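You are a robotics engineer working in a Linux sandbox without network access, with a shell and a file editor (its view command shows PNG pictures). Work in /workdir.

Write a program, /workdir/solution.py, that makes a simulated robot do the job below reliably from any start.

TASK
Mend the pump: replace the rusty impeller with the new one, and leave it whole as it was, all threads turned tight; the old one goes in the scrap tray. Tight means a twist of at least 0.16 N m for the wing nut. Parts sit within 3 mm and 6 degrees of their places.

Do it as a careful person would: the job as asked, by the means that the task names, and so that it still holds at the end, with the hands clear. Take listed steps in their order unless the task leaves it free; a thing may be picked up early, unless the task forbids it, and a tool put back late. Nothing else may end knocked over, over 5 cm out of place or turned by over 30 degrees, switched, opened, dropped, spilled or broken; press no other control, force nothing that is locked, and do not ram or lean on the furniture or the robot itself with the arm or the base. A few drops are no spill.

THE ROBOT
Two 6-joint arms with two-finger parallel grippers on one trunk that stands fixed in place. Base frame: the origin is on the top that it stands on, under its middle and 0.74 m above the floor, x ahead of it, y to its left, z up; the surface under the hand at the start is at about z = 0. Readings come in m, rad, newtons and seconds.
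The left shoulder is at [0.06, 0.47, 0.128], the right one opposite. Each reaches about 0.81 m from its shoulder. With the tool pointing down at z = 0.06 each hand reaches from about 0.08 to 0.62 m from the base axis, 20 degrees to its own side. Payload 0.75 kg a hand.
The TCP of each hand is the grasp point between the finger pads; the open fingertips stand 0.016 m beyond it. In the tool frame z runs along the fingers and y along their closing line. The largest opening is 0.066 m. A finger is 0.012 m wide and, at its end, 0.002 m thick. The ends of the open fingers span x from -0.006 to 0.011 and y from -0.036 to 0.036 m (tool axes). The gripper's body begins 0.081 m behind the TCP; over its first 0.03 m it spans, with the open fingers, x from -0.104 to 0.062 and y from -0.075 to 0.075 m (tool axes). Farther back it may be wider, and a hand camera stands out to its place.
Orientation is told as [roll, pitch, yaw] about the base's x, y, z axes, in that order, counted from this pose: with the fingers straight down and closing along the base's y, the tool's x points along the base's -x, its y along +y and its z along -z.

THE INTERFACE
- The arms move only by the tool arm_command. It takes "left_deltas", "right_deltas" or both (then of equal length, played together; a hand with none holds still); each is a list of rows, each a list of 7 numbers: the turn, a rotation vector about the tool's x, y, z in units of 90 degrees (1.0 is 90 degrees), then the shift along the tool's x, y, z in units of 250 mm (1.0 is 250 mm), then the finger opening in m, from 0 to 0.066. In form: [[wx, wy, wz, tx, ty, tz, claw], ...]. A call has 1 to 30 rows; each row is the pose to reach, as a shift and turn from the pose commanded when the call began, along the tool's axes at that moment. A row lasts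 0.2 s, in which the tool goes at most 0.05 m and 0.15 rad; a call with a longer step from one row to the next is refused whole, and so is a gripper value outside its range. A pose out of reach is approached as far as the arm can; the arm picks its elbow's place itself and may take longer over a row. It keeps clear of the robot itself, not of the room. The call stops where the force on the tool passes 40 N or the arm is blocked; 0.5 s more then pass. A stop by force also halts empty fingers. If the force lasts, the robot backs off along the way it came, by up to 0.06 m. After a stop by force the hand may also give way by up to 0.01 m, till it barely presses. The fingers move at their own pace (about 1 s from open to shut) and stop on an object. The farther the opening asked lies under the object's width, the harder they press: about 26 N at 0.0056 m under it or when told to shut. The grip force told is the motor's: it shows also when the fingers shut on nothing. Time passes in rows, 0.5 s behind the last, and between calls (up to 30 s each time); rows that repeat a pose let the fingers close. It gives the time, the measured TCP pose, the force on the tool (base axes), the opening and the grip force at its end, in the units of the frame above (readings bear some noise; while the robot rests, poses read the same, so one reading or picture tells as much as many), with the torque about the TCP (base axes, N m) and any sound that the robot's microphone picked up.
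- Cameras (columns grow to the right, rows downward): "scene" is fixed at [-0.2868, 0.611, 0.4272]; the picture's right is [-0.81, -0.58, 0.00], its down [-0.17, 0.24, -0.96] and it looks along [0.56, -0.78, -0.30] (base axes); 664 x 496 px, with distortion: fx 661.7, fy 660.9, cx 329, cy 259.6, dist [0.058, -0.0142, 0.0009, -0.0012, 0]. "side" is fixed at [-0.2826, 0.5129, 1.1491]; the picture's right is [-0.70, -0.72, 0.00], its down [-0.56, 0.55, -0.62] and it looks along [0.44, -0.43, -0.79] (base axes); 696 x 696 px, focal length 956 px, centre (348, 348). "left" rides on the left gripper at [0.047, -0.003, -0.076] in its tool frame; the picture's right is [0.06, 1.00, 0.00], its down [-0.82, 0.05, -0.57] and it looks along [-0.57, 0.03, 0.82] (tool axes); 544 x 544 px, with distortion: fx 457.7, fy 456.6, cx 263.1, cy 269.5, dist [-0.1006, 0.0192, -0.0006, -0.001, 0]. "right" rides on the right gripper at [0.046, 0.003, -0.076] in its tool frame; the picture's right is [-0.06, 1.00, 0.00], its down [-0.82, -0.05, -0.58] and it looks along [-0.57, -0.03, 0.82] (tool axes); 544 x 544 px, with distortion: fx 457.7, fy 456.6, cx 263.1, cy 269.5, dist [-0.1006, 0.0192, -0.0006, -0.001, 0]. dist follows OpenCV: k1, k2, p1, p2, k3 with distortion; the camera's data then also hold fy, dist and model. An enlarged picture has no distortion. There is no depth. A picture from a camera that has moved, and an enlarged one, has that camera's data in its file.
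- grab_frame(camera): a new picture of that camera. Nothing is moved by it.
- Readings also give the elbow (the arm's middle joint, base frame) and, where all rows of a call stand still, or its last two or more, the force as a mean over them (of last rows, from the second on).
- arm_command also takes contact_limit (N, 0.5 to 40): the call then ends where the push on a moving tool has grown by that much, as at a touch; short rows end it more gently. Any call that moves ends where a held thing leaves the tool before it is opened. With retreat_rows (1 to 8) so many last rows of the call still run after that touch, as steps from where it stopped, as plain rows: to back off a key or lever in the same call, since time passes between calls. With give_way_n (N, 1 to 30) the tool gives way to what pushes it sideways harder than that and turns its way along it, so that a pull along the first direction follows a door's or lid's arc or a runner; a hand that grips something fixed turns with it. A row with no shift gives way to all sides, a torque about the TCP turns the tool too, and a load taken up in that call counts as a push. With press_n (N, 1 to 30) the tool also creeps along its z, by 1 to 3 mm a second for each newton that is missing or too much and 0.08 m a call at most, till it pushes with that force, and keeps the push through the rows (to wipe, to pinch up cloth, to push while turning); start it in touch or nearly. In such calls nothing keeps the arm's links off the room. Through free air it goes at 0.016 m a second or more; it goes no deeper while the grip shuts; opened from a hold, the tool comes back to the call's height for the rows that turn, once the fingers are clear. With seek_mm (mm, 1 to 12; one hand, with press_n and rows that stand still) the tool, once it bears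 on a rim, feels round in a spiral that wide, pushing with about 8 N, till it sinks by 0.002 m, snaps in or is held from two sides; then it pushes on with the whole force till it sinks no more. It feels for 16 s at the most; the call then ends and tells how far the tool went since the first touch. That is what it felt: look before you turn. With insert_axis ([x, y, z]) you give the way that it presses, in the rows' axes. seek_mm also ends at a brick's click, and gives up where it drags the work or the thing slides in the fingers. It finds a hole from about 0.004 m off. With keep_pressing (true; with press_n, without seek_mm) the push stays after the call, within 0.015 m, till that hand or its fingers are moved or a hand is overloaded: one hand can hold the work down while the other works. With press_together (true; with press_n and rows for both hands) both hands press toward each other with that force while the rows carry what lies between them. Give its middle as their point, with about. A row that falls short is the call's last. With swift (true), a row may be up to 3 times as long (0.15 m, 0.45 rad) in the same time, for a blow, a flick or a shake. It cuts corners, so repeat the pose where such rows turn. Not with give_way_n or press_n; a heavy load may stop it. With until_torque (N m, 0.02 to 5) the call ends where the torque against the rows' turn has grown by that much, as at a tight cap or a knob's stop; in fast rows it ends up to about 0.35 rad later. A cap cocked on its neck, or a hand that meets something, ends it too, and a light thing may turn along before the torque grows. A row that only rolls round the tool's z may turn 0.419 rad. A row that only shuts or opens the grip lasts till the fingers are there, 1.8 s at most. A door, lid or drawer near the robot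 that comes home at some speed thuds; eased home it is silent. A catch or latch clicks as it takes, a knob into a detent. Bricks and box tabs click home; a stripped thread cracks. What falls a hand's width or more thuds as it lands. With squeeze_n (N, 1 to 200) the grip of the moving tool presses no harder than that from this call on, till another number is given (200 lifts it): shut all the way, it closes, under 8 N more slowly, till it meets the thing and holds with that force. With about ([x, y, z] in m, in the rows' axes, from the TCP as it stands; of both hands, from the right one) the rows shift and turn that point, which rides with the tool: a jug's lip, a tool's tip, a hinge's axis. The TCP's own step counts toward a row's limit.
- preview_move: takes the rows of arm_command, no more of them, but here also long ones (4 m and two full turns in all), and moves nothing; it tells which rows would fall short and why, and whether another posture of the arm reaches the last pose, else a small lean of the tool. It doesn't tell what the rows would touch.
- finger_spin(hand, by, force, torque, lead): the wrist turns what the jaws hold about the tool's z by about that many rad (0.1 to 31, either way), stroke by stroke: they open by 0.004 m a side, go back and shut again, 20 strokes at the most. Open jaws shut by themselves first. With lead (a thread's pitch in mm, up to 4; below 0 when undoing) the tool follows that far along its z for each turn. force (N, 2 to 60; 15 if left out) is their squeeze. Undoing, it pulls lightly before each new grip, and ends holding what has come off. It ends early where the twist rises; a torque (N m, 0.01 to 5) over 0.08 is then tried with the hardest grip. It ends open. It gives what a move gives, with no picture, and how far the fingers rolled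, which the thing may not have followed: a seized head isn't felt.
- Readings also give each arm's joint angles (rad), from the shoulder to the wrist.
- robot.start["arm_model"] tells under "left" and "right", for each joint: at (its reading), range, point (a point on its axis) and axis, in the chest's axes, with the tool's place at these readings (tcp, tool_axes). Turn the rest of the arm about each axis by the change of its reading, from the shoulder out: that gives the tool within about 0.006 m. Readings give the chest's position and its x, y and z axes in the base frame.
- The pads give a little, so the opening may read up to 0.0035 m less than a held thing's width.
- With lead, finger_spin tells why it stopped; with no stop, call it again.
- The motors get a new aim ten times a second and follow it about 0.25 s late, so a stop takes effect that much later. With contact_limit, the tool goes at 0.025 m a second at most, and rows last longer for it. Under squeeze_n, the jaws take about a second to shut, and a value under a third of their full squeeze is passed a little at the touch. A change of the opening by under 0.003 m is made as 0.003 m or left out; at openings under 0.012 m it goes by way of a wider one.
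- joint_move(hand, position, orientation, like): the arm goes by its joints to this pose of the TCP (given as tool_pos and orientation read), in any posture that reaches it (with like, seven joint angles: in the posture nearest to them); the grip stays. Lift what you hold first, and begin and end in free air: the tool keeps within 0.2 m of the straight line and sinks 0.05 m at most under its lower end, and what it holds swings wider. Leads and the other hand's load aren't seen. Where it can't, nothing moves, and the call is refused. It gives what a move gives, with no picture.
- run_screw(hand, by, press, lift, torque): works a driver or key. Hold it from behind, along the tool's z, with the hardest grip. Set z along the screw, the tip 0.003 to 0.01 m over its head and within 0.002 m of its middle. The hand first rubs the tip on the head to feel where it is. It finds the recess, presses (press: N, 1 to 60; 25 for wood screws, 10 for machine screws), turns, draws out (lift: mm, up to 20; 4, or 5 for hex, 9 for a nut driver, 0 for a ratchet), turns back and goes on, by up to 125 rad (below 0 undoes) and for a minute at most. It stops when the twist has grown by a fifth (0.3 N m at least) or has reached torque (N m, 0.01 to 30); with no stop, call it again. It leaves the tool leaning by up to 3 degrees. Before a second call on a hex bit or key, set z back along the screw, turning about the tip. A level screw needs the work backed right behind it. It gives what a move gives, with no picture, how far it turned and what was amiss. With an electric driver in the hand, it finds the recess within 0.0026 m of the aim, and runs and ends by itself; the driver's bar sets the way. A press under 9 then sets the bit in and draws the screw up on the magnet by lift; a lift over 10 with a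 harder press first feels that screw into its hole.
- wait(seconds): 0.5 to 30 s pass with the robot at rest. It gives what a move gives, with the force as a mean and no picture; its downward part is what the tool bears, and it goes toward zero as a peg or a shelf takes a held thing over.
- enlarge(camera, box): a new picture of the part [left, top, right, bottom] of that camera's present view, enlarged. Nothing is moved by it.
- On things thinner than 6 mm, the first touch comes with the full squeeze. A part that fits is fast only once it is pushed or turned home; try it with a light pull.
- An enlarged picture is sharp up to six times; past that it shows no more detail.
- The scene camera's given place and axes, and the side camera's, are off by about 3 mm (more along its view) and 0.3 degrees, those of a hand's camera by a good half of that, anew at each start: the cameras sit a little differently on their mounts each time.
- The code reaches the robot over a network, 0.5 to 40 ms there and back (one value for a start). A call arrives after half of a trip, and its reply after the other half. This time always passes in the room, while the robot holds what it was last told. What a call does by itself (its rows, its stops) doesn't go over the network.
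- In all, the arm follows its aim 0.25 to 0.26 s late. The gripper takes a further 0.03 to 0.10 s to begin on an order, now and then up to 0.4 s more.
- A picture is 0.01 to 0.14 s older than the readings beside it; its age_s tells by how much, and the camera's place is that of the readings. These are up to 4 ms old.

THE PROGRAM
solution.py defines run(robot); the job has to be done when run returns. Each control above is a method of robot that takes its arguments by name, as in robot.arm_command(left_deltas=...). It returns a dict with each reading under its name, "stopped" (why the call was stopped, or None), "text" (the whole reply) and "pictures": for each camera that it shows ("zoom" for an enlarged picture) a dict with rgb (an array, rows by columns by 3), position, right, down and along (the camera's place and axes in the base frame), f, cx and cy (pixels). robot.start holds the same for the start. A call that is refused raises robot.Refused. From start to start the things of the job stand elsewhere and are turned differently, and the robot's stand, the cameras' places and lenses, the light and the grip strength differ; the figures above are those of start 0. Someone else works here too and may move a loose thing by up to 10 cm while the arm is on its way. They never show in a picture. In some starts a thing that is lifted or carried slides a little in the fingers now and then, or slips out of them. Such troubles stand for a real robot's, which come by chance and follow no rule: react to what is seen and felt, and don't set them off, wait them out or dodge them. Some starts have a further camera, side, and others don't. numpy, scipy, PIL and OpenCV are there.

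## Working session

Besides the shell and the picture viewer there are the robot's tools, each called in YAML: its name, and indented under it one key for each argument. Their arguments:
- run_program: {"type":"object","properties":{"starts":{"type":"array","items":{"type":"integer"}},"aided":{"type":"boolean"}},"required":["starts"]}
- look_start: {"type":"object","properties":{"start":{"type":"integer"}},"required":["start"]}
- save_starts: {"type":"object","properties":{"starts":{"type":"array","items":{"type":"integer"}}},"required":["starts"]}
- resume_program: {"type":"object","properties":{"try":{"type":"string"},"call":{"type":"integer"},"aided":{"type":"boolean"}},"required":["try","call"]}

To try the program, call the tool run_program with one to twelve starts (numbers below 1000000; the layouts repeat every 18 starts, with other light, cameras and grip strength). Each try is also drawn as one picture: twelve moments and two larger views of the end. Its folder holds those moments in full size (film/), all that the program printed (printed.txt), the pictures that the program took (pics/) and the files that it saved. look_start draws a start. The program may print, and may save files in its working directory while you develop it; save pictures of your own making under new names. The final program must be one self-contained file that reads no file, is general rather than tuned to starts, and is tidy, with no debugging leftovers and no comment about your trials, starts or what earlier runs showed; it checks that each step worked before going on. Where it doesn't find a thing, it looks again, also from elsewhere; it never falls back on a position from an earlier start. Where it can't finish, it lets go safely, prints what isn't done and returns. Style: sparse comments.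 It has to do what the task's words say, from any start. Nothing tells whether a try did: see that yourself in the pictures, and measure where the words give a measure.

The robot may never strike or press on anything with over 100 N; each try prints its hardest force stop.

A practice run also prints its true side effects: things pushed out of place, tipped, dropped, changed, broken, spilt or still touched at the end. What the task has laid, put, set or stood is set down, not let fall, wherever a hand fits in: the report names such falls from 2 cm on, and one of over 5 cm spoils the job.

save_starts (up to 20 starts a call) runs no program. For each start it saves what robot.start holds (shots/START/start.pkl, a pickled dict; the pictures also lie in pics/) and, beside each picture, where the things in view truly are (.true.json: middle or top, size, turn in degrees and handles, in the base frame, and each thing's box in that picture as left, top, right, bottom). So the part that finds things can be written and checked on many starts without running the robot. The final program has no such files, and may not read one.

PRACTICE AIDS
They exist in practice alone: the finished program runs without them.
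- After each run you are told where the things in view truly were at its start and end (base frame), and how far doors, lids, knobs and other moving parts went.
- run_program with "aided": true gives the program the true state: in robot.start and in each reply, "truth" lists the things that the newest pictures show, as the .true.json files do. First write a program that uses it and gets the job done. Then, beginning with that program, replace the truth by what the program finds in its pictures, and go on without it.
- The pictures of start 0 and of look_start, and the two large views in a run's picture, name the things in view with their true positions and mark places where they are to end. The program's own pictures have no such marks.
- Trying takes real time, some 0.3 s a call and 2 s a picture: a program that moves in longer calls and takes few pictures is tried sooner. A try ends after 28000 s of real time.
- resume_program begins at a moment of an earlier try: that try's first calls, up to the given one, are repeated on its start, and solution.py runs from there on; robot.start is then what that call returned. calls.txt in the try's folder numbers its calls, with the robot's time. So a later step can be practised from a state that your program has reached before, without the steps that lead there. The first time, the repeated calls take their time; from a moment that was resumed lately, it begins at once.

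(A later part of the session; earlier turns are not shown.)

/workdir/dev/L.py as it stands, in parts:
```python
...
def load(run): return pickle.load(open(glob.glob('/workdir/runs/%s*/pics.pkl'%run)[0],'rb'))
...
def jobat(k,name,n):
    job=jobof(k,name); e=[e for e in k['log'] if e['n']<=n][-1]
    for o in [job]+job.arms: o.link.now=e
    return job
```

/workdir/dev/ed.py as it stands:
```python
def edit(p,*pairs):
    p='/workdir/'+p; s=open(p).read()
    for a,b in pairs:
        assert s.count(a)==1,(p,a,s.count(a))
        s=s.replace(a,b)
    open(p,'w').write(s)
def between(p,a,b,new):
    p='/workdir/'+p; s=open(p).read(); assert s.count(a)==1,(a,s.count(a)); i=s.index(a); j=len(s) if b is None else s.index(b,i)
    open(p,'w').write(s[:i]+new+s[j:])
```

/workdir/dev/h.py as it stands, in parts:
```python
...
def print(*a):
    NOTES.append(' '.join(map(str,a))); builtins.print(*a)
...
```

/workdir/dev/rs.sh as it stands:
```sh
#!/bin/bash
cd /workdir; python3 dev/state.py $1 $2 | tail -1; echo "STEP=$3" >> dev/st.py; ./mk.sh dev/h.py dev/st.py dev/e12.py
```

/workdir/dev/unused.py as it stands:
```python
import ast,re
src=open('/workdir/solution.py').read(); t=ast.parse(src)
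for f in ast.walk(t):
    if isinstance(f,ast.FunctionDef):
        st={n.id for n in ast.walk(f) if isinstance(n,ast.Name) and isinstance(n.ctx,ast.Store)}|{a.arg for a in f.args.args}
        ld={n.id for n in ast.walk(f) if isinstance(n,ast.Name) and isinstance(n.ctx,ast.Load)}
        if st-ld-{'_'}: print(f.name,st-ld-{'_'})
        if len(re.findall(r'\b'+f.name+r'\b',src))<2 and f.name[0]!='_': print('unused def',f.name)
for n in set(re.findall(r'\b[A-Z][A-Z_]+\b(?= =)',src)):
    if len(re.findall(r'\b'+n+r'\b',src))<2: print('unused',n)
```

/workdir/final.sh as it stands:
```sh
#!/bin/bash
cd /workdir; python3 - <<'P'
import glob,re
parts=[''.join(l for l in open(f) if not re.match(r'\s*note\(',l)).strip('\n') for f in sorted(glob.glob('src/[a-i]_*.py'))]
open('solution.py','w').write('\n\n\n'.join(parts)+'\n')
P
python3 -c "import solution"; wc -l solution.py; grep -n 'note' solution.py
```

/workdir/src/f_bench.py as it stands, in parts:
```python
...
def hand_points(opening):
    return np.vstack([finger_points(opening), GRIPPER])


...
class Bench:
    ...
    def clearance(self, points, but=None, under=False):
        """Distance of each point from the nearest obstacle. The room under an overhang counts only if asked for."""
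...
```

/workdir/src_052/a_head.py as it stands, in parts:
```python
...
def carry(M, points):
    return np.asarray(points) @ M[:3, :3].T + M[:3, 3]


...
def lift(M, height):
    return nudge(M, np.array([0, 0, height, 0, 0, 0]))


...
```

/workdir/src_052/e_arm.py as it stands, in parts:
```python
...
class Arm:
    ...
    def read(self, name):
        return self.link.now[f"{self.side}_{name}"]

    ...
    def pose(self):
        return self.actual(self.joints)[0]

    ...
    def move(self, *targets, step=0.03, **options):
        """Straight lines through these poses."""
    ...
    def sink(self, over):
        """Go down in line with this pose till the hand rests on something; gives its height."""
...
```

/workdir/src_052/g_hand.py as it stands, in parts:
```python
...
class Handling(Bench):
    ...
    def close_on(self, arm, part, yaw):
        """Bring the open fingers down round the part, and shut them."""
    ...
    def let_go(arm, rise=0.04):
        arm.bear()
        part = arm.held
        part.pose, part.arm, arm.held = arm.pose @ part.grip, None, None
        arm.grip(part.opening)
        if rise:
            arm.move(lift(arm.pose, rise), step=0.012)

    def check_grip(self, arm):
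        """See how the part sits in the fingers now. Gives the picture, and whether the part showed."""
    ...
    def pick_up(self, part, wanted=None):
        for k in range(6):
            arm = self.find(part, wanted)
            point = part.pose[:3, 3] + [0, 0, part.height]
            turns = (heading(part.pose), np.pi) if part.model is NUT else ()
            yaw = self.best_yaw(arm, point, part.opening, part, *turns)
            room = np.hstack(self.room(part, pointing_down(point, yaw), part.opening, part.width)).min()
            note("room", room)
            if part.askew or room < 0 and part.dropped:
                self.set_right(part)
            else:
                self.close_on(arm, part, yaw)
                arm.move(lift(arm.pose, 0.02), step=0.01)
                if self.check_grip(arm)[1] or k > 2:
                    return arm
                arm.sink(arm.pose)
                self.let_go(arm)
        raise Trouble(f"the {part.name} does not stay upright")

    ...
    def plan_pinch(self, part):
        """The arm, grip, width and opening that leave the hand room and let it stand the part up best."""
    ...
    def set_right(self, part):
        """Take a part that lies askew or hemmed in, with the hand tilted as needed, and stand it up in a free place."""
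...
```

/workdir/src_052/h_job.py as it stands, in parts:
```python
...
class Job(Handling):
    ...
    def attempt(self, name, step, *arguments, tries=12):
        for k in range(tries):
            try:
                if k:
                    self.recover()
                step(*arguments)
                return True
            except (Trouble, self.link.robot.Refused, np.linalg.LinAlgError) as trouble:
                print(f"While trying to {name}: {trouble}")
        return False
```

View /workdir/v/a.png

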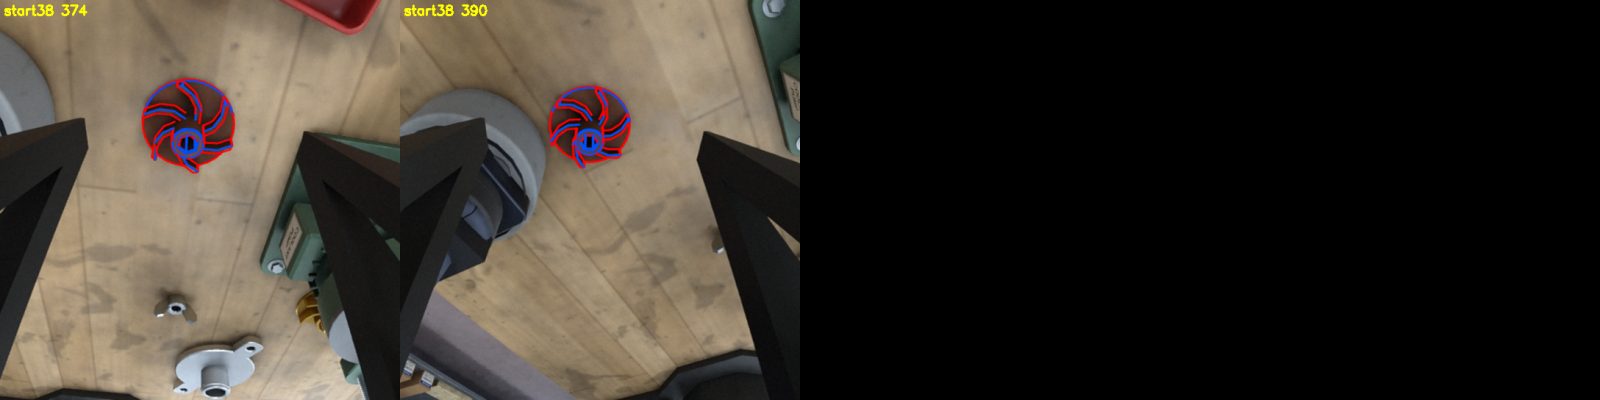

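```bash
cd /workdir && cat runs/04[3-8]_*/notes.txt runs/052_*/notes.txt | grep -E '\] room ' | awk '{print $3}' | sort -n | awk '{a[NR]=$1} END{print NR; for(i=1;i<=NR;i++) if (a[i]<0.002) printf "%s ", a[i]; print ""}'
grep -c "no longer where" runs/04[3-8]_*/printed.txt runs/052_*/printed.txt | grep -v ':0'
cat > dev/t21.py <<'P'
exec(open('/workdir/dev/L.py').read())
def note(*a): print(*a)
k=load('052_start38')[1]
job=jobat(k,'t391',391)
p=job.old
print(p.pose[:3,3])
t=time.time(); r=job.plan_pinch(p); print(time.time()-t)
if r:
    arm,hold,w,o=r; g=p.pose@hold; print(g, job.clearance(carry(g,hand_points(o)),p).min())
P
python3 dev/t21.py; grep -A12 "fell short" runs/052_start38/notes.txt | grep -E "arrived|STOP|fell" | head; python3 - <<'P'
import pickle
P,d=pickle.load(open('/workdir/runs/052_start38/pics.pkl','rb'))
for e in d['log']:
    if e['n']>438 and ('short' in e['text'] or 'clear' in e['text']): print(e['n'],e['text'][:600].split('\n')[0:3])
P
grep -n "TRUNK" -A3 src/c_parts.py
```

```text
360
-0.0230 -0.0202 -0.0201 -0.0182 -0.0182 -0.0177 -0.0173 -0.0172 -0.0172 -0.0172 -0.0169 -0.0162 -0.0161 -0.0160 -0.0160 -0.0152 -0.0148 -0.0146 -0.0143 -0.0141 -0.0132 -0.0130 -0.0126 -0.0114 -0.0113 -0.0112 -0.0112 -0.0111 -0.0109 -0.0109 -0.0108 -0.0108 -0.0107 -0.0107 -0.0107 -0.0107 -0.0107 -0.0107 -0.0106 -0.0106 -0.0105 -0.0104 -0.0100 -0.0097 -0.0094 -0.0094 -0.0094 -0.0093 -0.0090 -0.0089 -0.0089 -0.0089 -0.0086 -0.0085 -0.0080 -0.0079 -0.0070 -0.0067 -0.0064 -0.0063 -0.0062 -0.0060 -0.0057 -0.0057 -0.0057 -0.0055 -0.0048 -0.0047 -0.0044 -0.0040 -0.0037 -0.0030 -0.0028 -0.0023 -0.0023 -0.0023 -0.0020 -0.0019 -0.0017 -0.0016 -0.0014 -0.0009 -0.0008 -0.0008 -0.0006 0.0002 0.0007 0.0007 0.0009 0.0009 0.0015 
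runs/044_start10/printed.txt:1
runs/044_start13/printed.txt:1
runs/052_start38/printed.txt:1
runs/052_start56/printed.txt:1
[ 0.079 -0.017  0.   ]
plan 1.5779691282357944 right 0.018000000000000002 0.032 [-0.001  0.    -0.001] 0.00014972960237352704
3.6108903884887695
[[ 0.733 -0.289 -0.615  0.083]
 [-0.222 -0.957  0.186 -0.019]
 [-0.643 -0.    -0.766  0.032]
 [ 0.     0.     0.     1.   ]] 0.01589244838101679
While trying to put the rusty impeller in the scrap tray: the left arm fell short
While trying to put the rusty impeller in the scrap tray: the left arm fell short
442 ['time_s: 611.8', 'left_tool_pos: [0.083, -0.023, 0.1349]', 'left_orientation: [0.007, 0.009, 3.115]']
455 ['time_s: 639.0', 'left_tool_pos: [0.0826, -0.0235, 0.1362]', 'left_orientation: [0.01, 0.007, 3.121]']
74:TRUNK = Model([lathe([(0, 0), (58, 0), (58, 130), (0, 130)], n=16)], 20.0)
75-LEAFLET = Model([prism(*[(rounded(1.5, 210, 0.5, (6.5 + 0.57 * z, 0)), z) for z in (0, 263)])], 6.0)
76-
77-
```

```bash
cd /workdir && for r in 044 048 052; do echo $r; cat runs/${r}_*/notes.txt | grep -E '\] room ' | awk '{print $3}' | sort -n | awk '{a[NR]=$1} END{print NR; for(i=1;i<=NR;i++) if (a[i]<0.004) printf "%s ", a[i]; print ""}'; done
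python3 - <<'P'
import pickle
P,d=pickle.load(open('/workdir/runs/052_start38/pics.pkl','rb'))
for e in d['log']:
    if e['n']==442: print(e['text'])
P
grep -E -B3 -A6 "room -0.00" runs/048_*/notes.txt runs/044_*/notes.txt | cut -c1-150 | head -60
```

```text
044
87
-0.0132 -0.0108 -0.0094 -0.0079 -0.0070 -0.0067 -0.0062 -0.0057 -0.0055 -0.0040 -0.0030 0.0024 0.0026 
048
58
-0.0037 -0.0023 -0.0008 0.0007 0.0015 0.0028 0.0031 
052
41
-0.0109 -0.0108 -0.0107 -0.0107 -0.0107 -0.0107 -0.0106 -0.0048 0.0022 
time_s: 611.8
left_tool_pos: [0.083, -0.023, 0.1349]
left_orientation: [0.007, 0.009, 3.115]
left_contact_force: [-0.6, -1.8, 2.7]
left_torque: [0.07, 0.01, 0.04]
left_width: 0.034
left_grip_force: 0.0
left_joint angles: [1.529, 0.489, 0.0, 1.182, -0.01, 1.463, -1.639]
left_elbow: [0.0681, 0.2769, 0.3649]
left hand out of reach, approached as far as the arm can: row 15 (row 15: the arm would meet the robot's body; short by 0.022 m and 0.0 rad)
right_tool_pos: [0.2277, -0.3872, 0.2002]
right_orientation: [-0.038, 0.014, 0.093]
right_contact_force: [-0.1, -0.5, -0.1]
right_torque: [0.02, 0.02, 0.06]
right_width: 0.0343
right_grip_force: 0.1
right_joint angles: [0.49, -0.553, 0.0, 2.175, -0.03, 1.55, 0.398]
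right_elbow: [-0.0341, -0.5202, 0.415]
left joints allow a turn about the tool's z of: [1.396, -4.712]
chest position: [-0.0001, -0.0, 0.1281]
chest axes: [[1.0, 0.0, 0.0], [0.0, 1.0, 0.0], [0.0, 0.0, 1.0]]
runs/048_start27/notes.txt-[448] anyhow cover
runs/048_start27/notes.txt-[450] anyhow cover score 0.29 share 0.83 [  22.3   20.8  -15.8    0.4    0.6 -180. ] | mid [164.  144.6  84.2] lean 0 tilt 
runs/048_start27/notes.txt-[452] anyhow cover score 0.28 share 0.93 [ -0.6   0.4   1.3   1.8  -3.2 179.9] | mid [163.7 144.3  85.3] lean 2 tilt 0 z 17
runs/048_start27/notes.txt:[452] room -0.0037
runs/048_start27/notes.txt-[452] plan 1.2920 left 0.0224 0.0364 [-0.  0. -1.] 0.0001
runs/048_start27/notes.txt-[457] last look cover score 0.19 share 0.67 [-0.2 -1.2 -0.8 -0.6 -1.2  0.3] | true [163.1 143.8  84.5   0.6  -1.7 -36.8] ti
runs/048_start27/notes.txt-While trying to fit the cover: the cover does not lie as it seemed to
runs/048_start27/notes.txt-[457] ==== t457, t=597
runs/048_start27/notes.txt-[457] fell cover at [259300.  47200.  84500.] pump [259200.  48400. 100000.]
runs/048_start27/notes.txt-[462] anyhow cover
--
runs/048_start31/notes.txt-[462] ==== s8, t=589
runs/048_start31/notes.txt-[465] inspect left wing nut score 0.01 share 1.00 [ -7.6  -1.1  -0.   -0.   -0.  -18.5] | true [ 49.7 -55.7   0.1  -0.   -0
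runs/048_start31/notes.txt-[469] inspect left wing nut score 0.40 share 1.00 [ -0.6  -1.2   0.3   0.    0.  -70.9] | true [-0.4 -3.   0.4  0.   0.  -0
runs/048_start31/notes.txt:[469] room -0.0008
runs/048_start31/notes.txt-[475] last look left wing nut score 0.37 share 1.00 [-0.1  0.8  0.3 -0.   0.   0.3] | true [-0.5 -2.2  0.8 -0.   0.  -0.6] 
runs/048_start31/notes.txt-[480] shut left wing nut 0.0156
runs/048_start31/notes.txt-[482] grip left wing nut score 0.41 share 0.98 [ 0.   0.2  0.  -0.2  0.2 -0. ] | true [-0.7 -1.7  0.8  0.1  0.2 -0.7] tilt 
runs/048_start31/notes.txt-[484] grip left wing nut score 0.45 share 0.99 [ 0.  -0.1  0.4 -0.  -0.4 -0. ] | true [-0.3 -0.7 -0.  -0.3 -0.4 -0.4] tilt 
runs/048_start31/notes.txt-[484] held [-0.6 -0.1 17. ] 0.0101
runs/048_start31/notes.txt-[484] pump pump score 0.43 share 0.26 [-0.5 -0.3 -0.2 -0.  -0.1  0. ]
--
runs/048_start32/notes.txt-[404] grip rusty impeller score 0.29 share 0.78 [ 0.1  0.  -0.2  0.2 -0.5 -0. ] | true [ 0.7 -1.3 -0.5  0.2 -0.5 -0.5] tilt
runs/048_start32/notes.txt-[406] set down rusty impeller [-0.1  1.5  0.3  0.1 -0.2  0.1]
runs/048_start32/notes.txt-[413] inspect rusty impeller score 0.37 share 1.00 [-0.6  0.6  0.3  0.   0.  -4.3] | true [ 0.9 -0.5  0.3  0.   0.  -0.3] t
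runs/048_start32/notes.txt:[413] room -0.0023
runs/048_start32/notes.txt-[417] last look rusty impeller score 0.29 share 0.97 [-0.5 -0.1  0.1  0.  -0.   1. ] | true [ 0.4 -0.7  0.4  0.  -0.   0.7]
runs/048_start32/notes.txt-[421] shut rusty impeller 0.0172
runs/048_start32/notes.txt-[423] grip rusty impeller score 0.28 share 0.75 [ 0.2 -0.   0.   0.7  0.4 -0.7] | true [ 0.2 -1.   0.2  1.1  0.5 -0.1] tilt
runs/048_start32/notes.txt-[425] inspect scrap tray score 0.48 share 0.47 [ 0.1  0.1  0.  -0.   0.  79.1] | true [-2.1  0.4  0.4 -0.  -0.   0.1] tilt 
runs/048_start32/notes.txt-[427] grip rusty impeller score 0.27 share 0.75 [-0.   0.   0.2 -0.3 -0.6  0.4] | true [-2.2  0.7  0.9 -0.4 -0.5  1. ] tilt
runs/048_start32/notes.txt-[427] tray scrap tray score 0.41 share 0.38 [-2.4  0.7 -0.5 -0.  -0.   0. ] | true [-4.5  1.1 -0.1  0.  -0.   0.1] tilt 0
--
runs/044_start12/notes.txt-[152] anyhow left wing nut score 0.37 share 1.02 [  -2.3    1.4    9.8  -40.9  112.5 -117.1] | mid [ 0.4 -0.7  1.7] lean 91
runs/044_start12/notes.txt-[154] inspect left wing nut score 0.11 share 1.00 [ 1.6  5.4 -1.3 -0.  -0.  20.4] | mid [2.  4.6 3.1] lean 0 tilt 90 z 8
runs/044_start12/notes.txt-[154] anyhow left wing nut score 0.38 share 1.00 [  -6.5    9.     6.1  -39.9  111.1 -116.8] | mid [-0.6 -1.4 -0.5] lean 90
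runs/044_start12/notes.txt:[154] room -0.0094
runs/044_start12/notes.txt-[154] plan 3.5564 left 0.0385 0.0525 [ 0.2 -0.3 -0.9] 55.0000
runs/044_start12/notes.txt-[160] last look left wing nut score 0.45 share 1.00 [-0.9  1.3  1.4  0.6  0.9 -0.4] | mid [-1.6 -0.2  0.7] lean 91 tilt 90 
runs/044_start12/notes.txt-[178] shut left wing nut 0.0372
runs/044_start12/notes.txt-[180] STOP stopped in row 9 (left hand): the held thing left the tool; the comman
runs/044_start12/notes.txt-While trying to take off the left wing nut: the left wing nut slipped out of the fingers
runs/044_start12/notes.txt-[181] ==== t181, t=267
--
runs/044_start12/notes.txt-[192] anyhow left wing nut score 0.45 share 1.18 [  7.2 -16.6   8.    9.2 107.1 105.8] | mid [-0.7 -1.  -3.4] lean 87 tilt 
runs/044_start12/notes.txt-[194] inspect left wing nut score 0.14 share 1.00 [ -2.3  -6.    4.3   0.    0.  -80.1] | mid [-3.  -7.   3.1] lean 0 tilt 
runs/044_start12/notes.txt-[194] anyhow left wing nut score 0.36 share 1.03 [ -5.6  -9.7  13.4 -96.5   7.8 -30.9] | mid [-1.6 -0.7  0. ] lean 95 tilt 
runs/044_start12/notes.txt:[194] room -0.0030
runs/044_start12/notes.txt-[194] plan 2.6522 left 0.0385 0.0525 [-0.2 -0.4 -0.9] 15.0000
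runs/044_start12/notes.txt-[198] last look left wing nut score 0.33 share 1.00 [-1.7  0.3 -1.1  5.   0.9 -1.1] | mid [-3.1 -0.4 -0.3] lean 91 tilt 90 
runs/044_start12/notes.txt-[202] shut left wing nut 0.0363
runs/044_start12/notes.txt-While trying to take off the left wing nut: the left wing nut slipped out of the fingers
runs/044_start12/notes.txt-[204] ==== t204, t=328
runs/044_start12/notes.txt-[204] fell left wing nut at [284200. 390700.  20000.] pump [257700.  45400. 100000.]
--
runs/044_start14/notes.txt-[391] grip rusty impeller score 0.24 share 0.76 [ 0.1  0.  -3.2  0.3  0.3  0.9] | true [ 0.7 -0.4 -0.1  0.4  0.2 -0.6] tilt
runs/044_start14/notes.txt-[393] set down rusty impeller [ 1.   0.6  0.  -0.1 -0.   0.1]
runs/044_start14/notes.txt-[399] inspect rusty impeller score 0.38 share 1.00 [-1.   1.2  0.2  0.   0.  20.6] | true [ 0.6 -0.5  0.2 -0.   0.   0.6] t
runs/044_start14/notes.txt:[399] room -0.0062
runs/044_start14/notes.txt-[403] last look rusty impeller score 0.33 share 0.96 [ 0.5 -0.1  0.6  0.   0.  -0.3] | true [ 1.  -0.6  0.8  0.   0.   0.3]
```

```bash
cd /workdir && python3 - <<'P'
exec(open('dev/ed.py').read())
edit('src/g_hand.py',('''            if part.askew or room < 0 and part.dropped:
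                self.set_right(part)
            else:
                self.close_on(arm, part, yaw)
                arm.move(lift(arm.pose, 0.02), step=0.01)
                if self.check_grip(arm)[1] or k > 2:
                    return arm
                arm.sink(arm.pose)
                self.let_go(arm)
''','''            if not part.askew and room > (0 if part.dropped else -0.007):
                with contextlib.suppress(Unreachable):
                    self.close_on(arm, part, yaw)
            if part.arm is None:
                self.set_right(part)
                continue
            arm.move(lift(arm.pose, 0.02), step=0.01)
            if self.check_grip(arm)[1] or k > 2:
                return arm
            arm.sink(arm.pose)
            self.let_go(arm)
'''))
P
dev/rs.sh 052_start38 t391 6 && python3 -c "import solution"; cat dev/e12.py
```

```text
resume at 391
@guarded
def run(robot):
    pass
    job=restore(robot,BLOB,CALLS); job.recover()
    job.attempt(*job.steps()[STEP],tries=8); checkpoint(job,'end')
```

resume_program:
  try: "052_start38"
  call: 391
  aided: true

```text
start 38: the program ran to its end; ended at 607 s after 55 calls; force stops 0; side effects: none; picture: runs/053_start38/film.png
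truly, at the start (base frame, m): new impeller middle [0.282, -0.158, 0.014], turned 107.0 degrees; pump cover middle [0.26, -0.053, 0.109], turned -90.0 degrees; wing nut middle [0.26, 0.005, 0.113], turned -90.0 degrees; wing nut middle [0.26, -0.111, 0.113], turned -90.0 degrees; rusty impeller middle [0.26, -0.053, 0.094], turned -90.0 degrees; scrap top [0.171, 0.138, 0.004], turned -105.0 degrees; scrap tray middle [0.171, 0.138, 0.014], turned -105.0 degrees; pump leaflet middle [0.477, -0.063, 0.133], turned -101.0 degrees
truly, at the end (base frame, m): new impeller middle [0.282, -0.158, 0.014], turned 107.0 degrees; pump cover middle [0.196, -0.274, 0.017], turned -119.0 degrees; wing nut middle [0.311, 0.101, 0.011], turned -115.0 degrees; wing nut middle [0.142, -0.166, 0.011], turned -103.0 degrees; rusty impeller middle [0.171, 0.137, 0.018], turned -91.0 degrees; scrap top [0.171, 0.138, 0.004], turned -105.0 degrees; scrap tray middle [0.171, 0.138, 0.014], turned -105.0 degrees; pump leaflet middle [0.477, -0.063, 0.133], turned -101.0 degrees
```

```bash
cd /workdir && cut -c1-150 runs/053_start38/notes.txt | head -40; cat runs/053_start38/printed.txt; rm -rf src_053; cp -r src src_053; ./final.sh; python3 dev/unused.py
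```

```text
[397] inspect scrap tray score 0.47 share 1.00 [ 0.6  0.3 -0.   0.   0.  75.4] | true [-0.1 -0.3  0.2 -0.1 -0.   0.4] tilt 0
[399] inspect rusty impeller score 0.36 share 0.95 [  0.1   0.2  -0.    0.    0.  -31.8] | true [0.8 0.  0.  0.  0.  0.2] tilt 0
[401] inspect rusty impeller score 0.35 share 0.95 [ -0.   -0.2   0.2   0.    0.  -31.8] | true [ 0.8 -0.2  0.2  0.   0.   0.2] tilt 0
[401] room -0.0107
[401] plan 1.5778 right 0.0180 0.0320 [-0.6  0.2 -0.8] 0.0001
[407] last look rusty impeller score 0.30 share 1.00 [ 1.  -0.3 -0.4 -0.3 -0.7  0.1] | true [ 1.9 -0.5 -0.3 -0.3 -0.7  0.3] tilt 0
[411] shut rusty impeller 0.0170
[414] stand up rusty impeller [ 1.3  1.8  0.3  0.2 -0.7  0.3] 0.6928 [-0.2  0.6 -0.8] [  96. -104.    0.]
[417] detour -0.0100 [170. 200. 200.]
[417] detour -0.0093 [170. 300. 200.]
[417] detour -0.0093 [170. 100. 200.]
[417] detour -0.0037 [170.   0. 200.]
[419] inspect rusty impeller score 0.33 share 1.00 [ -0.3   1.4   0.4   0.   -0.  -29.3] | true [-0.3 -0.7  0.4  0.  -0.   0.7] tilt 0
[419] room 0.0153
[424] last look rusty impeller score 0.29 share 0.98 [-0.1  0.3  0.1  0.   0.  -0.4] | true [-0.4 -0.4  0.5  0.   0.   0.2] tilt 0
[430] shut rusty impeller 0.0170
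[432] grip rusty impeller score 0.26 share 0.76 [ 0.  -0.1 -0.1  0.4 -0.1 -0.1] | true [-0.  -0.2  0.7  0.8 -0.1  0.1] tilt 0
[432] detour -0.0030 [170. 100. 200.]
[434] inspect scrap tray score 0.51 share 0.47 [-0.4 -0.4  0.3 -0.   0.  75.3] | true [-0.5 -0.6  0.6 -0.  -0.   0.3] tilt 0
[436] grip rusty impeller score 0.26 share 0.76 [-0.1  0.   0.3  0.  -0.2  1.2] | true [-0.5 -0.9  1.  -0.1 -0.2  1.4] tilt 0
[436] tray scrap tray score 0.41 share 0.38 [ 0.  -0.  -0.2  0.   0.   0.1] | true [-0.4 -0.7  0.4 -0.   0.   0.4] tilt 0
[438] set down rusty impeller [ 0.8 -1.4  0.3 -0.1  0.1  0.2]
[444] inspect scrap tray score 0.49 share 0.92 [ 0.1  0.5 -0.3 -0.   0.  75.3] | true [-0.4 -0.2  0.3 -0.  -0.   0.2] tilt 0
[446] inspect rusty impeller score 0.30 share 1.00 [-0.2 -0.   0.7  0.   0.  -0.1] | true [-0.3 -0.9  0.7  0.   0.   0.9] tilt 0
[446] ==== end, t=607
1788 solution.py
unused def run
```

```bash
cd /workdir && cat src/b_mesh.py src/c_parts.py src/d_vision.py
```

```text
# ---------------------------------------------------------------- part models (mm)

def lathe(profile, at=(0, 0), n=32, phase=0.0):
    a = np.arange(n) * 2 * np.pi / n + phase
    return np.array([np.c_[at[0] + r * np.cos(a), at[1] + r * np.sin(a), np.full(n, z)] for r, z in profile])


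def dome(reach, step):
    """Unit vectors in rings round z, step apart and out to this angle."""
    return np.vstack([lathe([(np.sin(a), np.cos(a))], n=int(np.pi * np.sin(a) / step) + 1)[0] for a in np.arange(0, reach, step)])


def prism(*layers):
    """Stack of (outline, height), closed at both ends."""
    rings = [np.c_[outline, np.full(len(outline), z)] for outline, z in layers]
    return np.array([rings[0] * 0 + rings[0].mean(0)] + rings + [rings[-1] * 0 + rings[-1].mean(0)])


def rounded(half_x, half_y, radius, at=(0, 0)):
    a = np.linspace(0, np.pi / 2, 6)
    corner = np.c_[half_x - radius + radius * np.cos(a), half_y - radius + radius * np.sin(a)]
    half = np.vstack([corner, corner[::-1] * [-1, 1]])
    return np.vstack([half, -half]) + at


def turned(solid, angle):
    return solid @ rot([0, 0, angle]).T


class Model:
    """Triangles of some lofted solids, and points along all their edges. A fit that scores over plain shows the thing."""

    def __init__(self, solids, step, period=2 * np.pi, plain=0.27, creases=True):
        self.period, self.plain = period, plain
        faces, edges, normals, base = [], [], [], 0
        for solid in solids:
            m, n = solid.shape[:2]
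            k = base + np.arange(m * n).reshape(m, n)
            k1 = np.roll(k, -1, 1)
            beside = np.roll(solid, -1, 1)
            area = np.cross(beside[1:] - solid[:-1], solid[1:] - beside[:-1])
            outward = unit(area) * np.sign(np.sum(area * (solid[:-1] + beside[1:] - 2 * solid.mean((0, 1)))))
            faces += [np.stack([k[:-1], k1[:-1], k1[1:]], -1), np.stack([k[:-1], k1[1:], k[1:]], -1)]
            edges += [np.stack([k[1:-1], k1[1:-1]], -1), np.stack([k[:-1], k[1:]], -1)]
            normals += [np.stack([outward[:-1], outward[1:]], 2), np.stack([np.roll(outward, 1, 1), outward], 2)]
            base += m * n
        self.vertices = np.vstack([s.reshape(-1, 3) for s in solids]) * MM
        self.middle = (self.vertices.min(0) + self.vertices.max(0)) / 2
        corners = self.vertices[np.vstack([f.reshape(-1, 3) for f in faces])]
        area = np.cross(corners[:, 1] - corners[:, 0], corners[:, 2] - corners[:, 0])
        self.triangles = corners[np.linalg.norm(area, axis=1) > 1e-10]
        edges = np.vstack([e.reshape(-1, 2) for e in edges])
        normals = np.vstack([x.reshape(-1, 2, 3) for x in normals])
        bend = np.sum(normals[:, 0] * normals[:, 1], 1)
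        span = self.vertices[edges[:, 1]] - self.vertices[edges[:, 0]]
        length = np.linalg.norm(span, axis=1) * (bend < 0.9999)
        count = np.diff(np.floor(np.r_[0, np.cumsum(length)] / (step * MM))).astype(int)
        which = np.repeat(np.arange(len(edges)), count)
        self.ends = edges[which]
        self.along = np.concatenate([(np.arange(c) + 0.5) / c for c in count if c])
        self.points = self.vertices[self.ends[:, 0]] + self.along[:, None] * span[which]
        self.tangents = unit(span[which])
        self.normals = normals[which]
        self.sharp = (bend[which] < np.cos(32 * DEG)) & creases


def eared(radius, half, reach, corner):
    a = np.linspace(-1, 1, 21) * np.arccos(half / radius)
    side = np.vstack([radius * np.c_[np.cos(a), np.sin(a)], rounded(half, reach, corner)[:12]])
    return np.vstack([side, -side])


def pump_solids():
    """Origin on the table under the shaft, x along the outlet, y through the studs."""
    plate, box = rounded(56, 62, 10), rounded(10, 20, 2, (-45.5, 0))
    outlet = [lathe([(0, 36), (9.5, 36), (9.5, 76)], (-22, 84), 24),
              lathe([(0, 75), (11.8, 75), (11.8, 80.5), (0, 80.5)], (-22, 84), 6),
              lathe([(6.3, 79.5), (6.3, 99), (0, 99)], (-22, 84), 24)]
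    solids = [prism((plate, 0), (plate, 6)), prism((box, 19), (box, 49)),
              lathe([(0, 5), (40, 5), (40, 58), (25, 58), (25, 70)]),
              lathe([(0, 70), (43.9, 70), (43.9, 94), (30.8, 94), (30.8, 79), (0, 79)], n=48)] + [s[..., [2, 0, 1]] for s in outlet]
    for side in (1, -1):
        lug = np.vstack([rounded(11, 69, 10.7)[:12], [(-11, 38), (11, 38)]]) * side
        solids += [prism((lug, 83), (lug, 93.8)), lathe([(4, 93), (4, 112.3), (3, 113.3), (0, 113.3)], (0, side * 58), 16)]
        solids += [lathe([(7, 5), (7, 7.5), (0, 7.5)], (x, side * 50), 20) for x in (44, -44)]
    return solids


def cover_solids():
    """Origin in the middle of the underside, ears along y."""
    plate, top = eared(44, 11.2, 69.2, 7.6), eared(43, 10.2, 68.2, 6.6)
    neck = [(14.9, 8), (14.9, 29), (16, 30.1), (16, 30.9), (14.9, 32), (14.9, 33.3), (14.4, 33.8), (10.8, 33.8), (10.8, 8)]
    holes = [lathe([(4.5, 9.9), (4.5, 10.1), (0, 10.1)], (0, y), 20) for y in (58, -58)]
    underside = [lathe([(26.8, 3.2), (26.8, 0), (30.3, 0), (30.3, 3.2)]), lathe([(10.8, 3.1), (10.8, 2.9), (0, 2.9)])]
    return [prism((plate, 3), (plate, 9), (top, 10)), lathe(neck)] + holes + underside


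def nut_solids():
    """Origin in the middle of the underside, wings along x."""
    outline = np.array([(7, 2.6), (13.25, 5.3), (19.4, 14.8), (19.4, 19.1), (15.9, 22.3), (10.9, 20.3), (7.8, 13), (7, 11)])
    wing = prism((outline, -1.8), (outline, 1.8))[..., [0, 2, 1]]
    hub = lathe([(6, 0), (7.8, 0), (8.4, 0.6), (8.4, 10.8), (8, 11.2), (5.1, 11.2), (4.4, 10.5), (4.4, 0.7), (5.1, 0), (6, 0)], n=24)
    return [hub, wing, turned(wing, np.pi)]


def impeller_solids():
    """Origin in the middle of the underside; a corner of the hexagonal bore lies on x."""
    sides = [(8.5, -38.5, -17.8), (15.1, -17.8, -5.9), (21.6, 0.7, 9.1), (27.7, 17.4, 23.7)]
    vane = np.array([[(r * np.cos(a * DEG), r * np.sin(a * DEG), z) for a, z in ((a0, 2.7), (a0, 12), (a1, 12), (a1, 2.7))]
                     for r, a0, a1 in sides])
    vane = np.concatenate([vane, vane[-1:] * 0 + vane[-1].mean(0)])
    hexagon = np.cos(30 * DEG) / np.cos((np.arange(24) % 4 * 15 - 30) * DEG)
    bore = lathe([(6.1, 28), (5.2, 27.1), (5.2, 5)], n=24) * np.c_[hexagon, hexagon, np.ones(24)]
    hub = np.concatenate([lathe([(9, 2.5), (9, 27.4), (8.4, 28)], n=24), bore])
    return [lathe([(0, 0), (27.8, 0), (27.8, 3), (0, 3)]), hub] + [turned(vane, k * 60 * DEG) for k in range(6)]


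def tray_solids():
    rings = [np.c_[rounded(60 - inset, 50 - inset, 8.3 - inset), np.full(24, z)] for inset, z in ((0, 0), (0, 27), (3, 27), (3, 4))]
    return [np.array(rings + [rings[-1] * [0, 0, 1]])]


def finger_model(opening):
    """Both fingers, in the tool's axes."""
    layers = [(-1.4, 8.6, 0.23, 2.0, 16), (-16.9, 16.8, 4.44, 22.8, -28), (-28, 27.9, 6, 27.4, -45)]
    finger = prism(*[(np.array([(a, i), (b, i), (b, o), (a, o)]) + [0, opening / MM / 2], z) for a, b, i, o, z in layers])
    return Model([finger, finger * [1, -1, 1]], 1.0, creases=False)


STUD = 58 * MM
MIDDLE = 100 * MM
CLOSED_PUMP = Model([s - [0, 0, 100] for s in pump_solids() + [s + [0, 0, 92] for s in cover_solids()[:2]]
                     + [s + [0, y, 102] for s in nut_solids() for y in (58, -58)]], 2.0)
COVERED_PUMP = Model([s - [0, 0, 100] for s in pump_solids() + [s + [0, 0, 92] for s in cover_solids()[:4]]], 2.0)
OPEN_PUMP = Model([s - [0, 0, 100] for s in pump_solids()], 2.0)
COVER = Model(cover_solids(), 1.5, np.pi)
IMPELLER = Model(impeller_solids(), 1.0, 60 * DEG, 0.21)
TRAY = Model(tray_solids(), 3.0, np.pi)
NUT = Model(nut_solids(), 0.6, np.pi)
TRUNK = Model([lathe([(0, 0), (58, 0), (58, 130), (0, 130)], n=16)], 20.0)
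LEAFLET = Model([prism(*[(rounded(1.5, 210, 0.5, (6.5 + 0.57 * z, 0)), z) for z in (0, 263)])], 6.0)


def pinches(point, line, width, angles):
    """Where two fingers can take a part, at these turns about its axis: the middle, the closing line and the width."""
    return [(turned(np.multiply(point, MM), a * DEG), turned(np.array(line), a * DEG), width * MM) for a in angles]


X, Y, Z = np.eye(3)
OFF_EARS = (-60, -30, 0, 30, 60, 120, 150, 180, 210, 240)
PINCHES = {NUT: pinches((0, 0, 7), Y, 16.8, [0]) + pinches((0, 0, 17), X, 38.5, range(-20, 21, 10))
           + pinches((15, 0, 18), Y, 3.6, (0, 180)),
           IMPELLER: pinches((0, 0, 21), Y, 18, range(0, 180, 15)) + pinches((0, 0, 3), Y, 55.6, range(0, 180, 15)),
           COVER: pinches((0, 0, 22), Y, 31, range(0, 180, 15)) + pinches((0, 57, 6.5), X, 22.4, (0, 180))
           + pinches((38, 0, 6.5), Z, 7, OFF_EARS) + pinches((26, 0, 4), X, 36.5, OFF_EARS)}
# ---------------------------------------------------------------- pictures

WOOD = np.array([0.15, -0.22, 5.0])
TABLE = np.stack(np.meshgrid(np.arange(0, 0.6, 0.006), np.arange(-0.5, 0.5, 0.006), [0.0]), -1).reshape(-1, 3)


class View:
    """A picture, the camera's pose, and what is known to stand in the way."""

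    def __init__(self, picture, pose=None):
        self.rgb = np.ascontiguousarray(picture["rgb"], np.uint8)
        axes = np.array([picture["right"], picture["down"], picture["along"]]).T
        self.pose = frame(picture["position"], Rotation.from_matrix(axes).as_matrix()) if pose is None else pose
        self.focal = np.array([picture["f"], picture.get("fy", picture["f"])])
        self.centre = np.array([picture["cx"], picture["cy"]])
        self.dist = np.array(picture.get("dist", np.zeros(5)), float)
        self.size = np.array(self.rgb.shape[1::-1])
        self.blockers = []
        self.lab = cv2.cvtColor(cv2.GaussianBlur(self.rgb.astype(np.float32) / 255, (0, 0), 0.8), cv2.COLOR_RGB2Lab)
        tones = np.dstack([20 * np.sqrt(self.lab[..., 0] + 4), 2 * cv2.GaussianBlur(self.lab[..., 1:], (0, 0), 0.8)])
        gx, gy = (cv2.Sobel(tones, cv2.CV_32F, *d, scale=1 / 8) for d in ((1, 0), (0, 1)))
        self.tensor = np.dstack([(gx * gx).sum(2), (gx * gy).sum(2), (gy * gy).sum(2)])
        self.maps, self.masks = {}, None

    def project(self, points):
        X = (points - self.pose[:3, 3]) @ self.pose[:3, :3]
        depth = np.maximum(X[..., 2], 1e-3)
        x, y = np.clip(X[..., 0] / depth, -1.2, 1.2), np.clip(X[..., 1] / depth, -1.2, 1.2)
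        k1, k2, p1, p2, k3 = self.dist
        r2 = x * x + y * y
        s = 1 + r2 * (k1 + r2 * (k2 + r2 * k3))
        return np.stack([x * s + 2 * p1 * x * y + p2 * (r2 + 2 * x * x),
                         y * s + 2 * p2 * x * y + p1 * (r2 + 2 * y * y)], -1) * self.focal + self.centre

    def inside(self, uv, margin=3):
        return np.all((uv > margin) & (uv < self.size - 1 - margin), -1)

    def scale(self, point):
        """Pixels per metre at this point."""
        return self.focal[0] / max((point - self.pose[:3, 3]) @ self.pose[:3, 2], 0.02)

    def colour(self, name):
        """Mask of one kind of surface, judged against the wood of the table."""
        if self.masks is None:
            r, g, b = np.log(cv2.GaussianBlur(self.rgb.astype(np.float32), (0, 0), 1) + 8).transpose(2, 0, 1)
            tint = np.dstack([r - g, b - g, g])
            wood = tint[(np.abs(tint - WOOD) < (0.15, 0.14, 0.8)).all(2)]
            u, w, light = (tint - (np.median(wood, 0) if len(wood) > 5000 else WOOD)).transpose(2, 0, 1)
            self.masks = {"green": (u < -0.2) & (u + w < -0.12), "red": (u > 0.42) & (w > 0), "brass": (w < -0.22) & (u > -0.05),
                          "rust": (np.abs(u - 0.24) < 0.14) & (u + w > 0.13) & (light < -0.2),
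                          "grey": (w - u > 0.2) & (np.abs(u + w) < 0.18) & (light > -0.75),
                          "wood": (np.abs(u - 0.01) < 0.09) & (np.abs(w + 0.02) < 0.13) & (light > -0.9)}
        return self.masks[name]

    def beside(self, things):
        """Mask of the pixels that none of these things covers."""
        covered = np.zeros(self.rgb.shape[:2], np.uint8)
        for model, pose in things:
            corners = carry(pose, model.triangles)
            for triangle in self.project(corners[carry(inv(self.pose), corners)[..., 2].min(1) > 0.02]):
                cv2.fillConvexPoly(covered, np.round(triangle).astype(np.int32), 1)
        return cv2.dilate(covered, np.ones((13, 13), np.uint8)) == 0

    def shows(self, mask, points):
        uv = self.project(points.astype(np.float32))
        column, row = np.moveaxis(np.clip(uv + 0.5, 0, self.size - 1).astype(int), -1, 0)
        return mask[row, column] & self.inside(uv, 0)

    def hidden(self, points, things, slack=0.7 * MM):
        eye = self.pose[:3, 3]
        rays = (points - eye).astype(np.float32)
        limit = 1 + slack / np.linalg.norm(rays, axis=1, keepdims=True)
        out = np.zeros(len(points), bool)
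        for model, pose in things:
            corners = carry(pose, model.triangles) - eye
            sides = np.cross(np.roll(corners, 1, 1), np.roll(corners, 2, 1))
            volume = np.sum(sides[:, 0] * corners[:, 0], 1)
            keep = np.abs(volume) > 1e-13
            sides = (sides[keep] / volume[keep, None, None]).astype(np.float32)
            for i in range(0, len(rays), 128):
                a, b, c = (rays[i:i + 128] @ sides[:, j].T for j in range(3))
                out[i:i + 128] |= np.any((np.minimum(np.minimum(a, b), c) >= 0) & (a + b + c > limit[i:i + 128]), 1)
        return out

    def outline(self, model, pose, whole=False):
        """Indices of the model's edge points that show, and a weight for each."""
        points = carry(pose, model.points)
        normals = model.normals @ pose[:3, :3].T
        facing = np.einsum("nkj,nj->nk", normals, self.pose[:3, 3] - points) > 0
        contour = facing[:, 0] != facing[:, 1]
        shown = contour | (model.sharp & facing[:, 0])
        if not whole:
            shown &= self.inside(self.project(points))
        index = np.flatnonzero(shown)
        raised = points[index] + 0.15 * MM * unit(normals[index].sum(1))
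        index = index[~self.hidden(raised, [(model, pose)] + ([] if whole else self.blockers))]
        return index, np.where(contour[index], 1.0, 0.6)

    def edge_lines(self, model, pose, index):
        points = carry(pose, model.points[index])
        uv = self.project(points)
        along = unit(self.project(points + 0.2 * MM * model.tangents[index] @ pose[:3, :3].T) - uv)
        return points, uv, along[:, ::-1] * [1, -1]

    @staticmethod
    def edginess(tensor, nx, ny):
        across = np.maximum(tensor[..., 0] * nx * nx + 2 * tensor[..., 1] * nx * ny + tensor[..., 2] * ny * ny, 0)
        return np.sqrt(across), (across / (tensor[..., 0] + tensor[..., 2] + 0.3)) ** 3

    @staticmethod
    def direction(normal):
        return np.round(np.arctan2(normal[:, 1], normal[:, 0]) * 12 / np.pi).astype(int) % 12

    def edge_maps(self, reach):
        """For each of twelve directions: how much more edge lies within reach pixels than is usual there."""
        if reach not in self.maps:
            maps = []
            for a in np.arange(12) * np.pi / 12:
                strength, aligned = self.edginess(self.tensor, np.float32(np.cos(a)), np.float32(np.sin(a)))
                near = cv2.dilate(aligned * strength / (strength + 5), np.ones((2 * reach - 1,) * 2, np.uint8))
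                near = cv2.GaussianBlur(near, (0, 0), 0.6 * reach)
                maps.append(near - 0.5 * cv2.blur(near, (10 * reach + 1,) * 2))
            self.maps[reach] = np.array(maps)
        return self.maps[reach]

    def nearest_edges(self, uv, normal, reach):
        """Offset along each normal to the likeliest edge, and that edge's quality."""
        steps = np.arange(-np.ceil(reach) - 1, np.ceil(reach) + 1.1, 0.5)
        grid = (uv[:, None] + steps[:, None] * normal[:, None]).astype(np.float32)
        tensor = cv2.remap(self.tensor, grid[..., 0], grid[..., 1], cv2.INTER_LINEAR)
        strength, aligned = self.edginess(tensor, normal[:, :1], normal[:, 1:])
        before, at, after = strength[:, :-2], strength[:, 1:-1], strength[:, 2:]
        quality = aligned[:, 1:-1] * at / (at + 4) * (at >= before) * (at > after)
        offset = steps[1:-1] + 0.25 * (after - before) / np.maximum(2 * at - before - after, 1e-6)
        best = np.argmax(quality * np.exp(-(steps[1:-1] / reach) ** 2), 1)
        rows = np.arange(len(uv))
        quality = quality[rows, best]
        return np.where(quality > 0, offset[rows, best], 0), quality


class Fit:
    """A model's pose, refined on a picture's edges. The prior is a pose and a spread for each of its six nudges."""

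    def __init__(self, view, model, pose, prior, spread, reaches=(6, 4, 3, 2, 1.5, 1.5)):
        self.pose, self.information = pose, np.zeros((6, 6))
        self.score = self.share = self.evidence = 0.0
        stiffness = np.diag(1 / np.asarray(spread, float) ** 2)
        for i, reach in enumerate(reaches):
            if i % 3 == 0:
                index, weight = view.outline(model, self.pose)
                if len(index) < 20:
                    return
            points, uv, normal = view.edge_lines(model, self.pose, index)
            offset, quality = view.nearest_edges(uv, normal, reach)
            pull = np.stack([np.sum((view.project(points + 1e-5 * e) - uv) * normal, 1) for e in np.eye(3)], 1) / 1e-5
            J = np.c_[pull, np.cross(points - self.pose[:3, 3], pull)]
            back = gap(prior, self.pose)
            step = np.zeros(6)
            for _ in range(4):
                w = weight * quality / (1 + ((offset - J @ step) / (0.5 * reach)) ** 2) ** 2 / 4
                self.information = J.T @ (J * w[:, None])
                step = np.linalg.solve(self.information + stiffness, J.T @ (w * offset) + stiffness @ back)
            self.pose = nudge(self.pose, step)
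        miss = offset - J @ step
        self.score = np.sum(weight * quality * np.exp(-(miss / 1.2) ** 2)) / weight.sum()
        self.share = len(index) / max(len(view.outline(model, self.pose, whole=True)[0]), 1)
        self.evidence = (self.score - 0.1) * len(index)


def locate(view, model, prior, reach, spread, turn=0.0, tries=5):
    """Best fit within reach (x, y, z) and turn of the prior pose."""
    scale = view.scale(prior[:3, 3])
    pixels = int(np.clip(round(scale * max(reach) / 9), 2, 6))
    step = 1.6 * pixels / scale
    axes = [np.linspace(-r, r, 2 * int(round(r / (step * s))) + 1) if r > step * s / 2 else [0.0]
            for r, s in zip(reach, (1, 1, 2))]
    shifts = np.stack(np.meshgrid(*axes), -1).reshape(-1, 3)
    radius = np.percentile(np.linalg.norm(model.points[:, :2], axis=1), 80)
    turn = min(turn, model.period / 2)
    count = int(round(turn * radius / step))
    maps = view.edge_maps(pixels)
    found = []
    for angle in np.arange(-count, count + 1) * turn / (count + 0.5):
        pose = frame(prior[:3, 3], prior[:3, :3] @ rot([0, 0, angle]))
        index, weight = view.outline(model, pose)
        if len(index) < 20:
            continue
        index, weight = index[::len(index) // 200 + 1], weight[::len(index) // 200 + 1]
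        points, _, normal = view.edge_lines(model, pose, index)
        uv = np.clip(np.round(view.project((points + shifts[:, None]).astype(np.float32))), 0, view.size - 1).astype(int)
        score = maps[view.direction(normal), uv[..., 1], uv[..., 0]] @ weight / weight.sum()
        found += [(score[i], frame(pose[:3, 3] + shifts[i], pose[:3, :3])) for i in np.argsort(-score)[:20]]
    starts = [prior]
    for _, pose in sorted(found, key=lambda f: -f[0]):
        if len(starts) <= tries and all(np.linalg.norm(gap(pose, s) * [1, 1, 0.5, 0, 0, radius]) > 1.5 * step for s in starts):
            starts.append(pose)
    fits = [Fit(view, model, s, prior, spread, (2 * pixels, 1.4 * pixels, pixels + 1, 3, 2, 1.5)) for s in starts]
    best = max(fits, key=lambda f: f.score)
    return Fit(view, model, best.pose, prior, spread, (3, 2, 1.5, 1.5))


def locate_anyhow(view, model, centre, reach, tries=24):
    """Fits of a thing that may lie any way up, within reach of the line of sight to centre and about as far away."""
    eye, scale = view.pose[:3, 3], view.scale(centre)
    ray, radius = unit(centre - eye), np.percentile(np.linalg.norm(model.points - model.middle, axis=1), 80)
    pixels = int(np.clip(round(scale * radius / 14), 2, 8))
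    steps = np.arange(-reach * scale, reach * scale, 1.5 * pixels).astype(int)
    shifts = np.stack(np.meshgrid(steps, steps), -1).reshape(-1, 2)
    maps, found = view.edge_maps(pixels) * view.beside([b for b in view.blockers if b[0] is model]), []
    for tilt in np.arange(0, 181, 12) * DEG:
        for spin in np.arange(0, model.period, 12 * DEG / (np.sin(tilt) + 0.01)):
            R = swing([0, 0, 1], -ray) @ rot([tilt, 0, 0]) @ rot([0, 0, spin])
            index, weight = view.outline(model, frame(centre, R) @ frame(-model.middle), whole=True)
            worth = weight.sum() ** 0.3
            index, weight = index[::len(index) // 120 + 1], weight[::len(index) // 120 + 1]
            for roll in np.arange(40) * 9 * DEG:
                pose = frame(centre, rot(roll * ray) @ R) @ frame(-model.middle)
                _, uv, normal = view.edge_lines(model, pose, index)
                cells = (view.direction(normal) * view.size[1] + np.round(uv[:, 1])) * view.size[0] + np.round(uv[:, 0])
                score = maps.take(cells.astype(int) + shifts @ [[1], [view.size[0]]], mode="clip") @ weight / weight.sum()
                found.append((worth * score.max(), pose, shifts[np.argmax(score)]))
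    starts = []
    for _, pose, shift in sorted(found, key=lambda f: -f[0])[:600]:
        sight = unit(view.pose[:3, :3] @ [*(view.project(centre) + shift - view.centre) / view.focal, 1])
        pose = frame(eye, swing(ray, sight)) @ frame(-eye) @ pose
        if len(starts) < tries and all(np.linalg.norm(gap(pose, s) / ([radius] * 3 + [1] * 3)) > 0.3 for s in starts):
            starts.append(pose)
    return [Fit(view, model, s, s, [.02] * 3 + [.3] * 3, np.array([2.5, 2, 1.5, 1.2, 1, 0.7, 0, 0, 0]) * pixels + 1.5) for s in starts]


def likely_places(views, colour, body, around, places=TABLE, count=3, wood=0.5):
    """Where on the table the points of body show this colour and the points around it do not: (score, place), best first."""
    score = np.zeros(len(places))
    for view in views:
        near = np.flatnonzero(view.inside(view.project(places + body.mean(0)), -60))
        free = view.beside(view.blockers)
        for points, name, weight in ((body, colour, 1), (around, colour, -1), (body, "wood", -wood)):
            score[near] += weight * view.shows(view.colour(name) & free, places[near, None] + points).mean(1)
    found = []
    for _ in range(count):
        best = np.argmax(score)
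        if score[best] > 0.12:
            found.append((score[best], places[best]))
        score[np.linalg.norm(places - places[best], axis=1) < 0.03 + np.abs(body[:, :2]).max()] = 0
    return found
```

```bash
cd /workdir && python3 - <<'P'
exec(open('dev/ed.py').read())
edit('src/h_job.py',('self.link.robot.Refused, np.linalg.LinAlgError) as','self.link.robot.Refused, ValueError, IndexError) as'))
P
./final.sh; cp solution.py dev/sol_054.py; rm -rf src_053; cp -r src src_054; tail -32 solution.py; awk 'length>140' solution.py | wc -l; python3 -m pyflakes solution.py 2>&1 | head
```

```text
1788 solution.py
                *[(f"take off the {nut.name}", self.take_off, nut, self.undo) for nut in self.nuts],
                ("take off the cover", self.take_off, self.cover, self.uncover),
                ("put the rusty impeller in the scrap tray", self.scrap),
                ("fit the new impeller", self.fit_impeller),
                ("fit the cover", self.fit_cover),
                *[(f"screw on the {nut.name}", self.screw_on, nut) for nut in self.nuts],
                *[(f"check that the {nut.name} is tight", self.screw_on, nut) for nut in self.nuts],
                ("check the scrap tray", self.scrap)]

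    def attempt(self, name, step, *arguments, tries=12):
        for k in range(tries):
            try:
                if k:
                    self.recover()
                step(*arguments)
                return True
            except (Trouble, self.link.robot.Refused, ValueError, IndexError) as trouble:
                print(f"While trying to {name}: {trouble}")
        return False


def run(robot):
    job = Job(robot)
    steps = job.steps()
    while steps and job.attempt(*steps[0]):
        steps.pop(0)
    if steps:
        job.attempt("let go", job.recover, tries=2)
    if not job.attempt("clear the hands", job.clear_hands, tries=3):
        job.attempt("let go", job.lay_down, tries=1)
        steps.append(("clear the hands",))
    print("Not done: " + "; ".join(step[0] for step in steps) if steps else "The pump is mended.")
0
python3.13: No module named pyflakes
```

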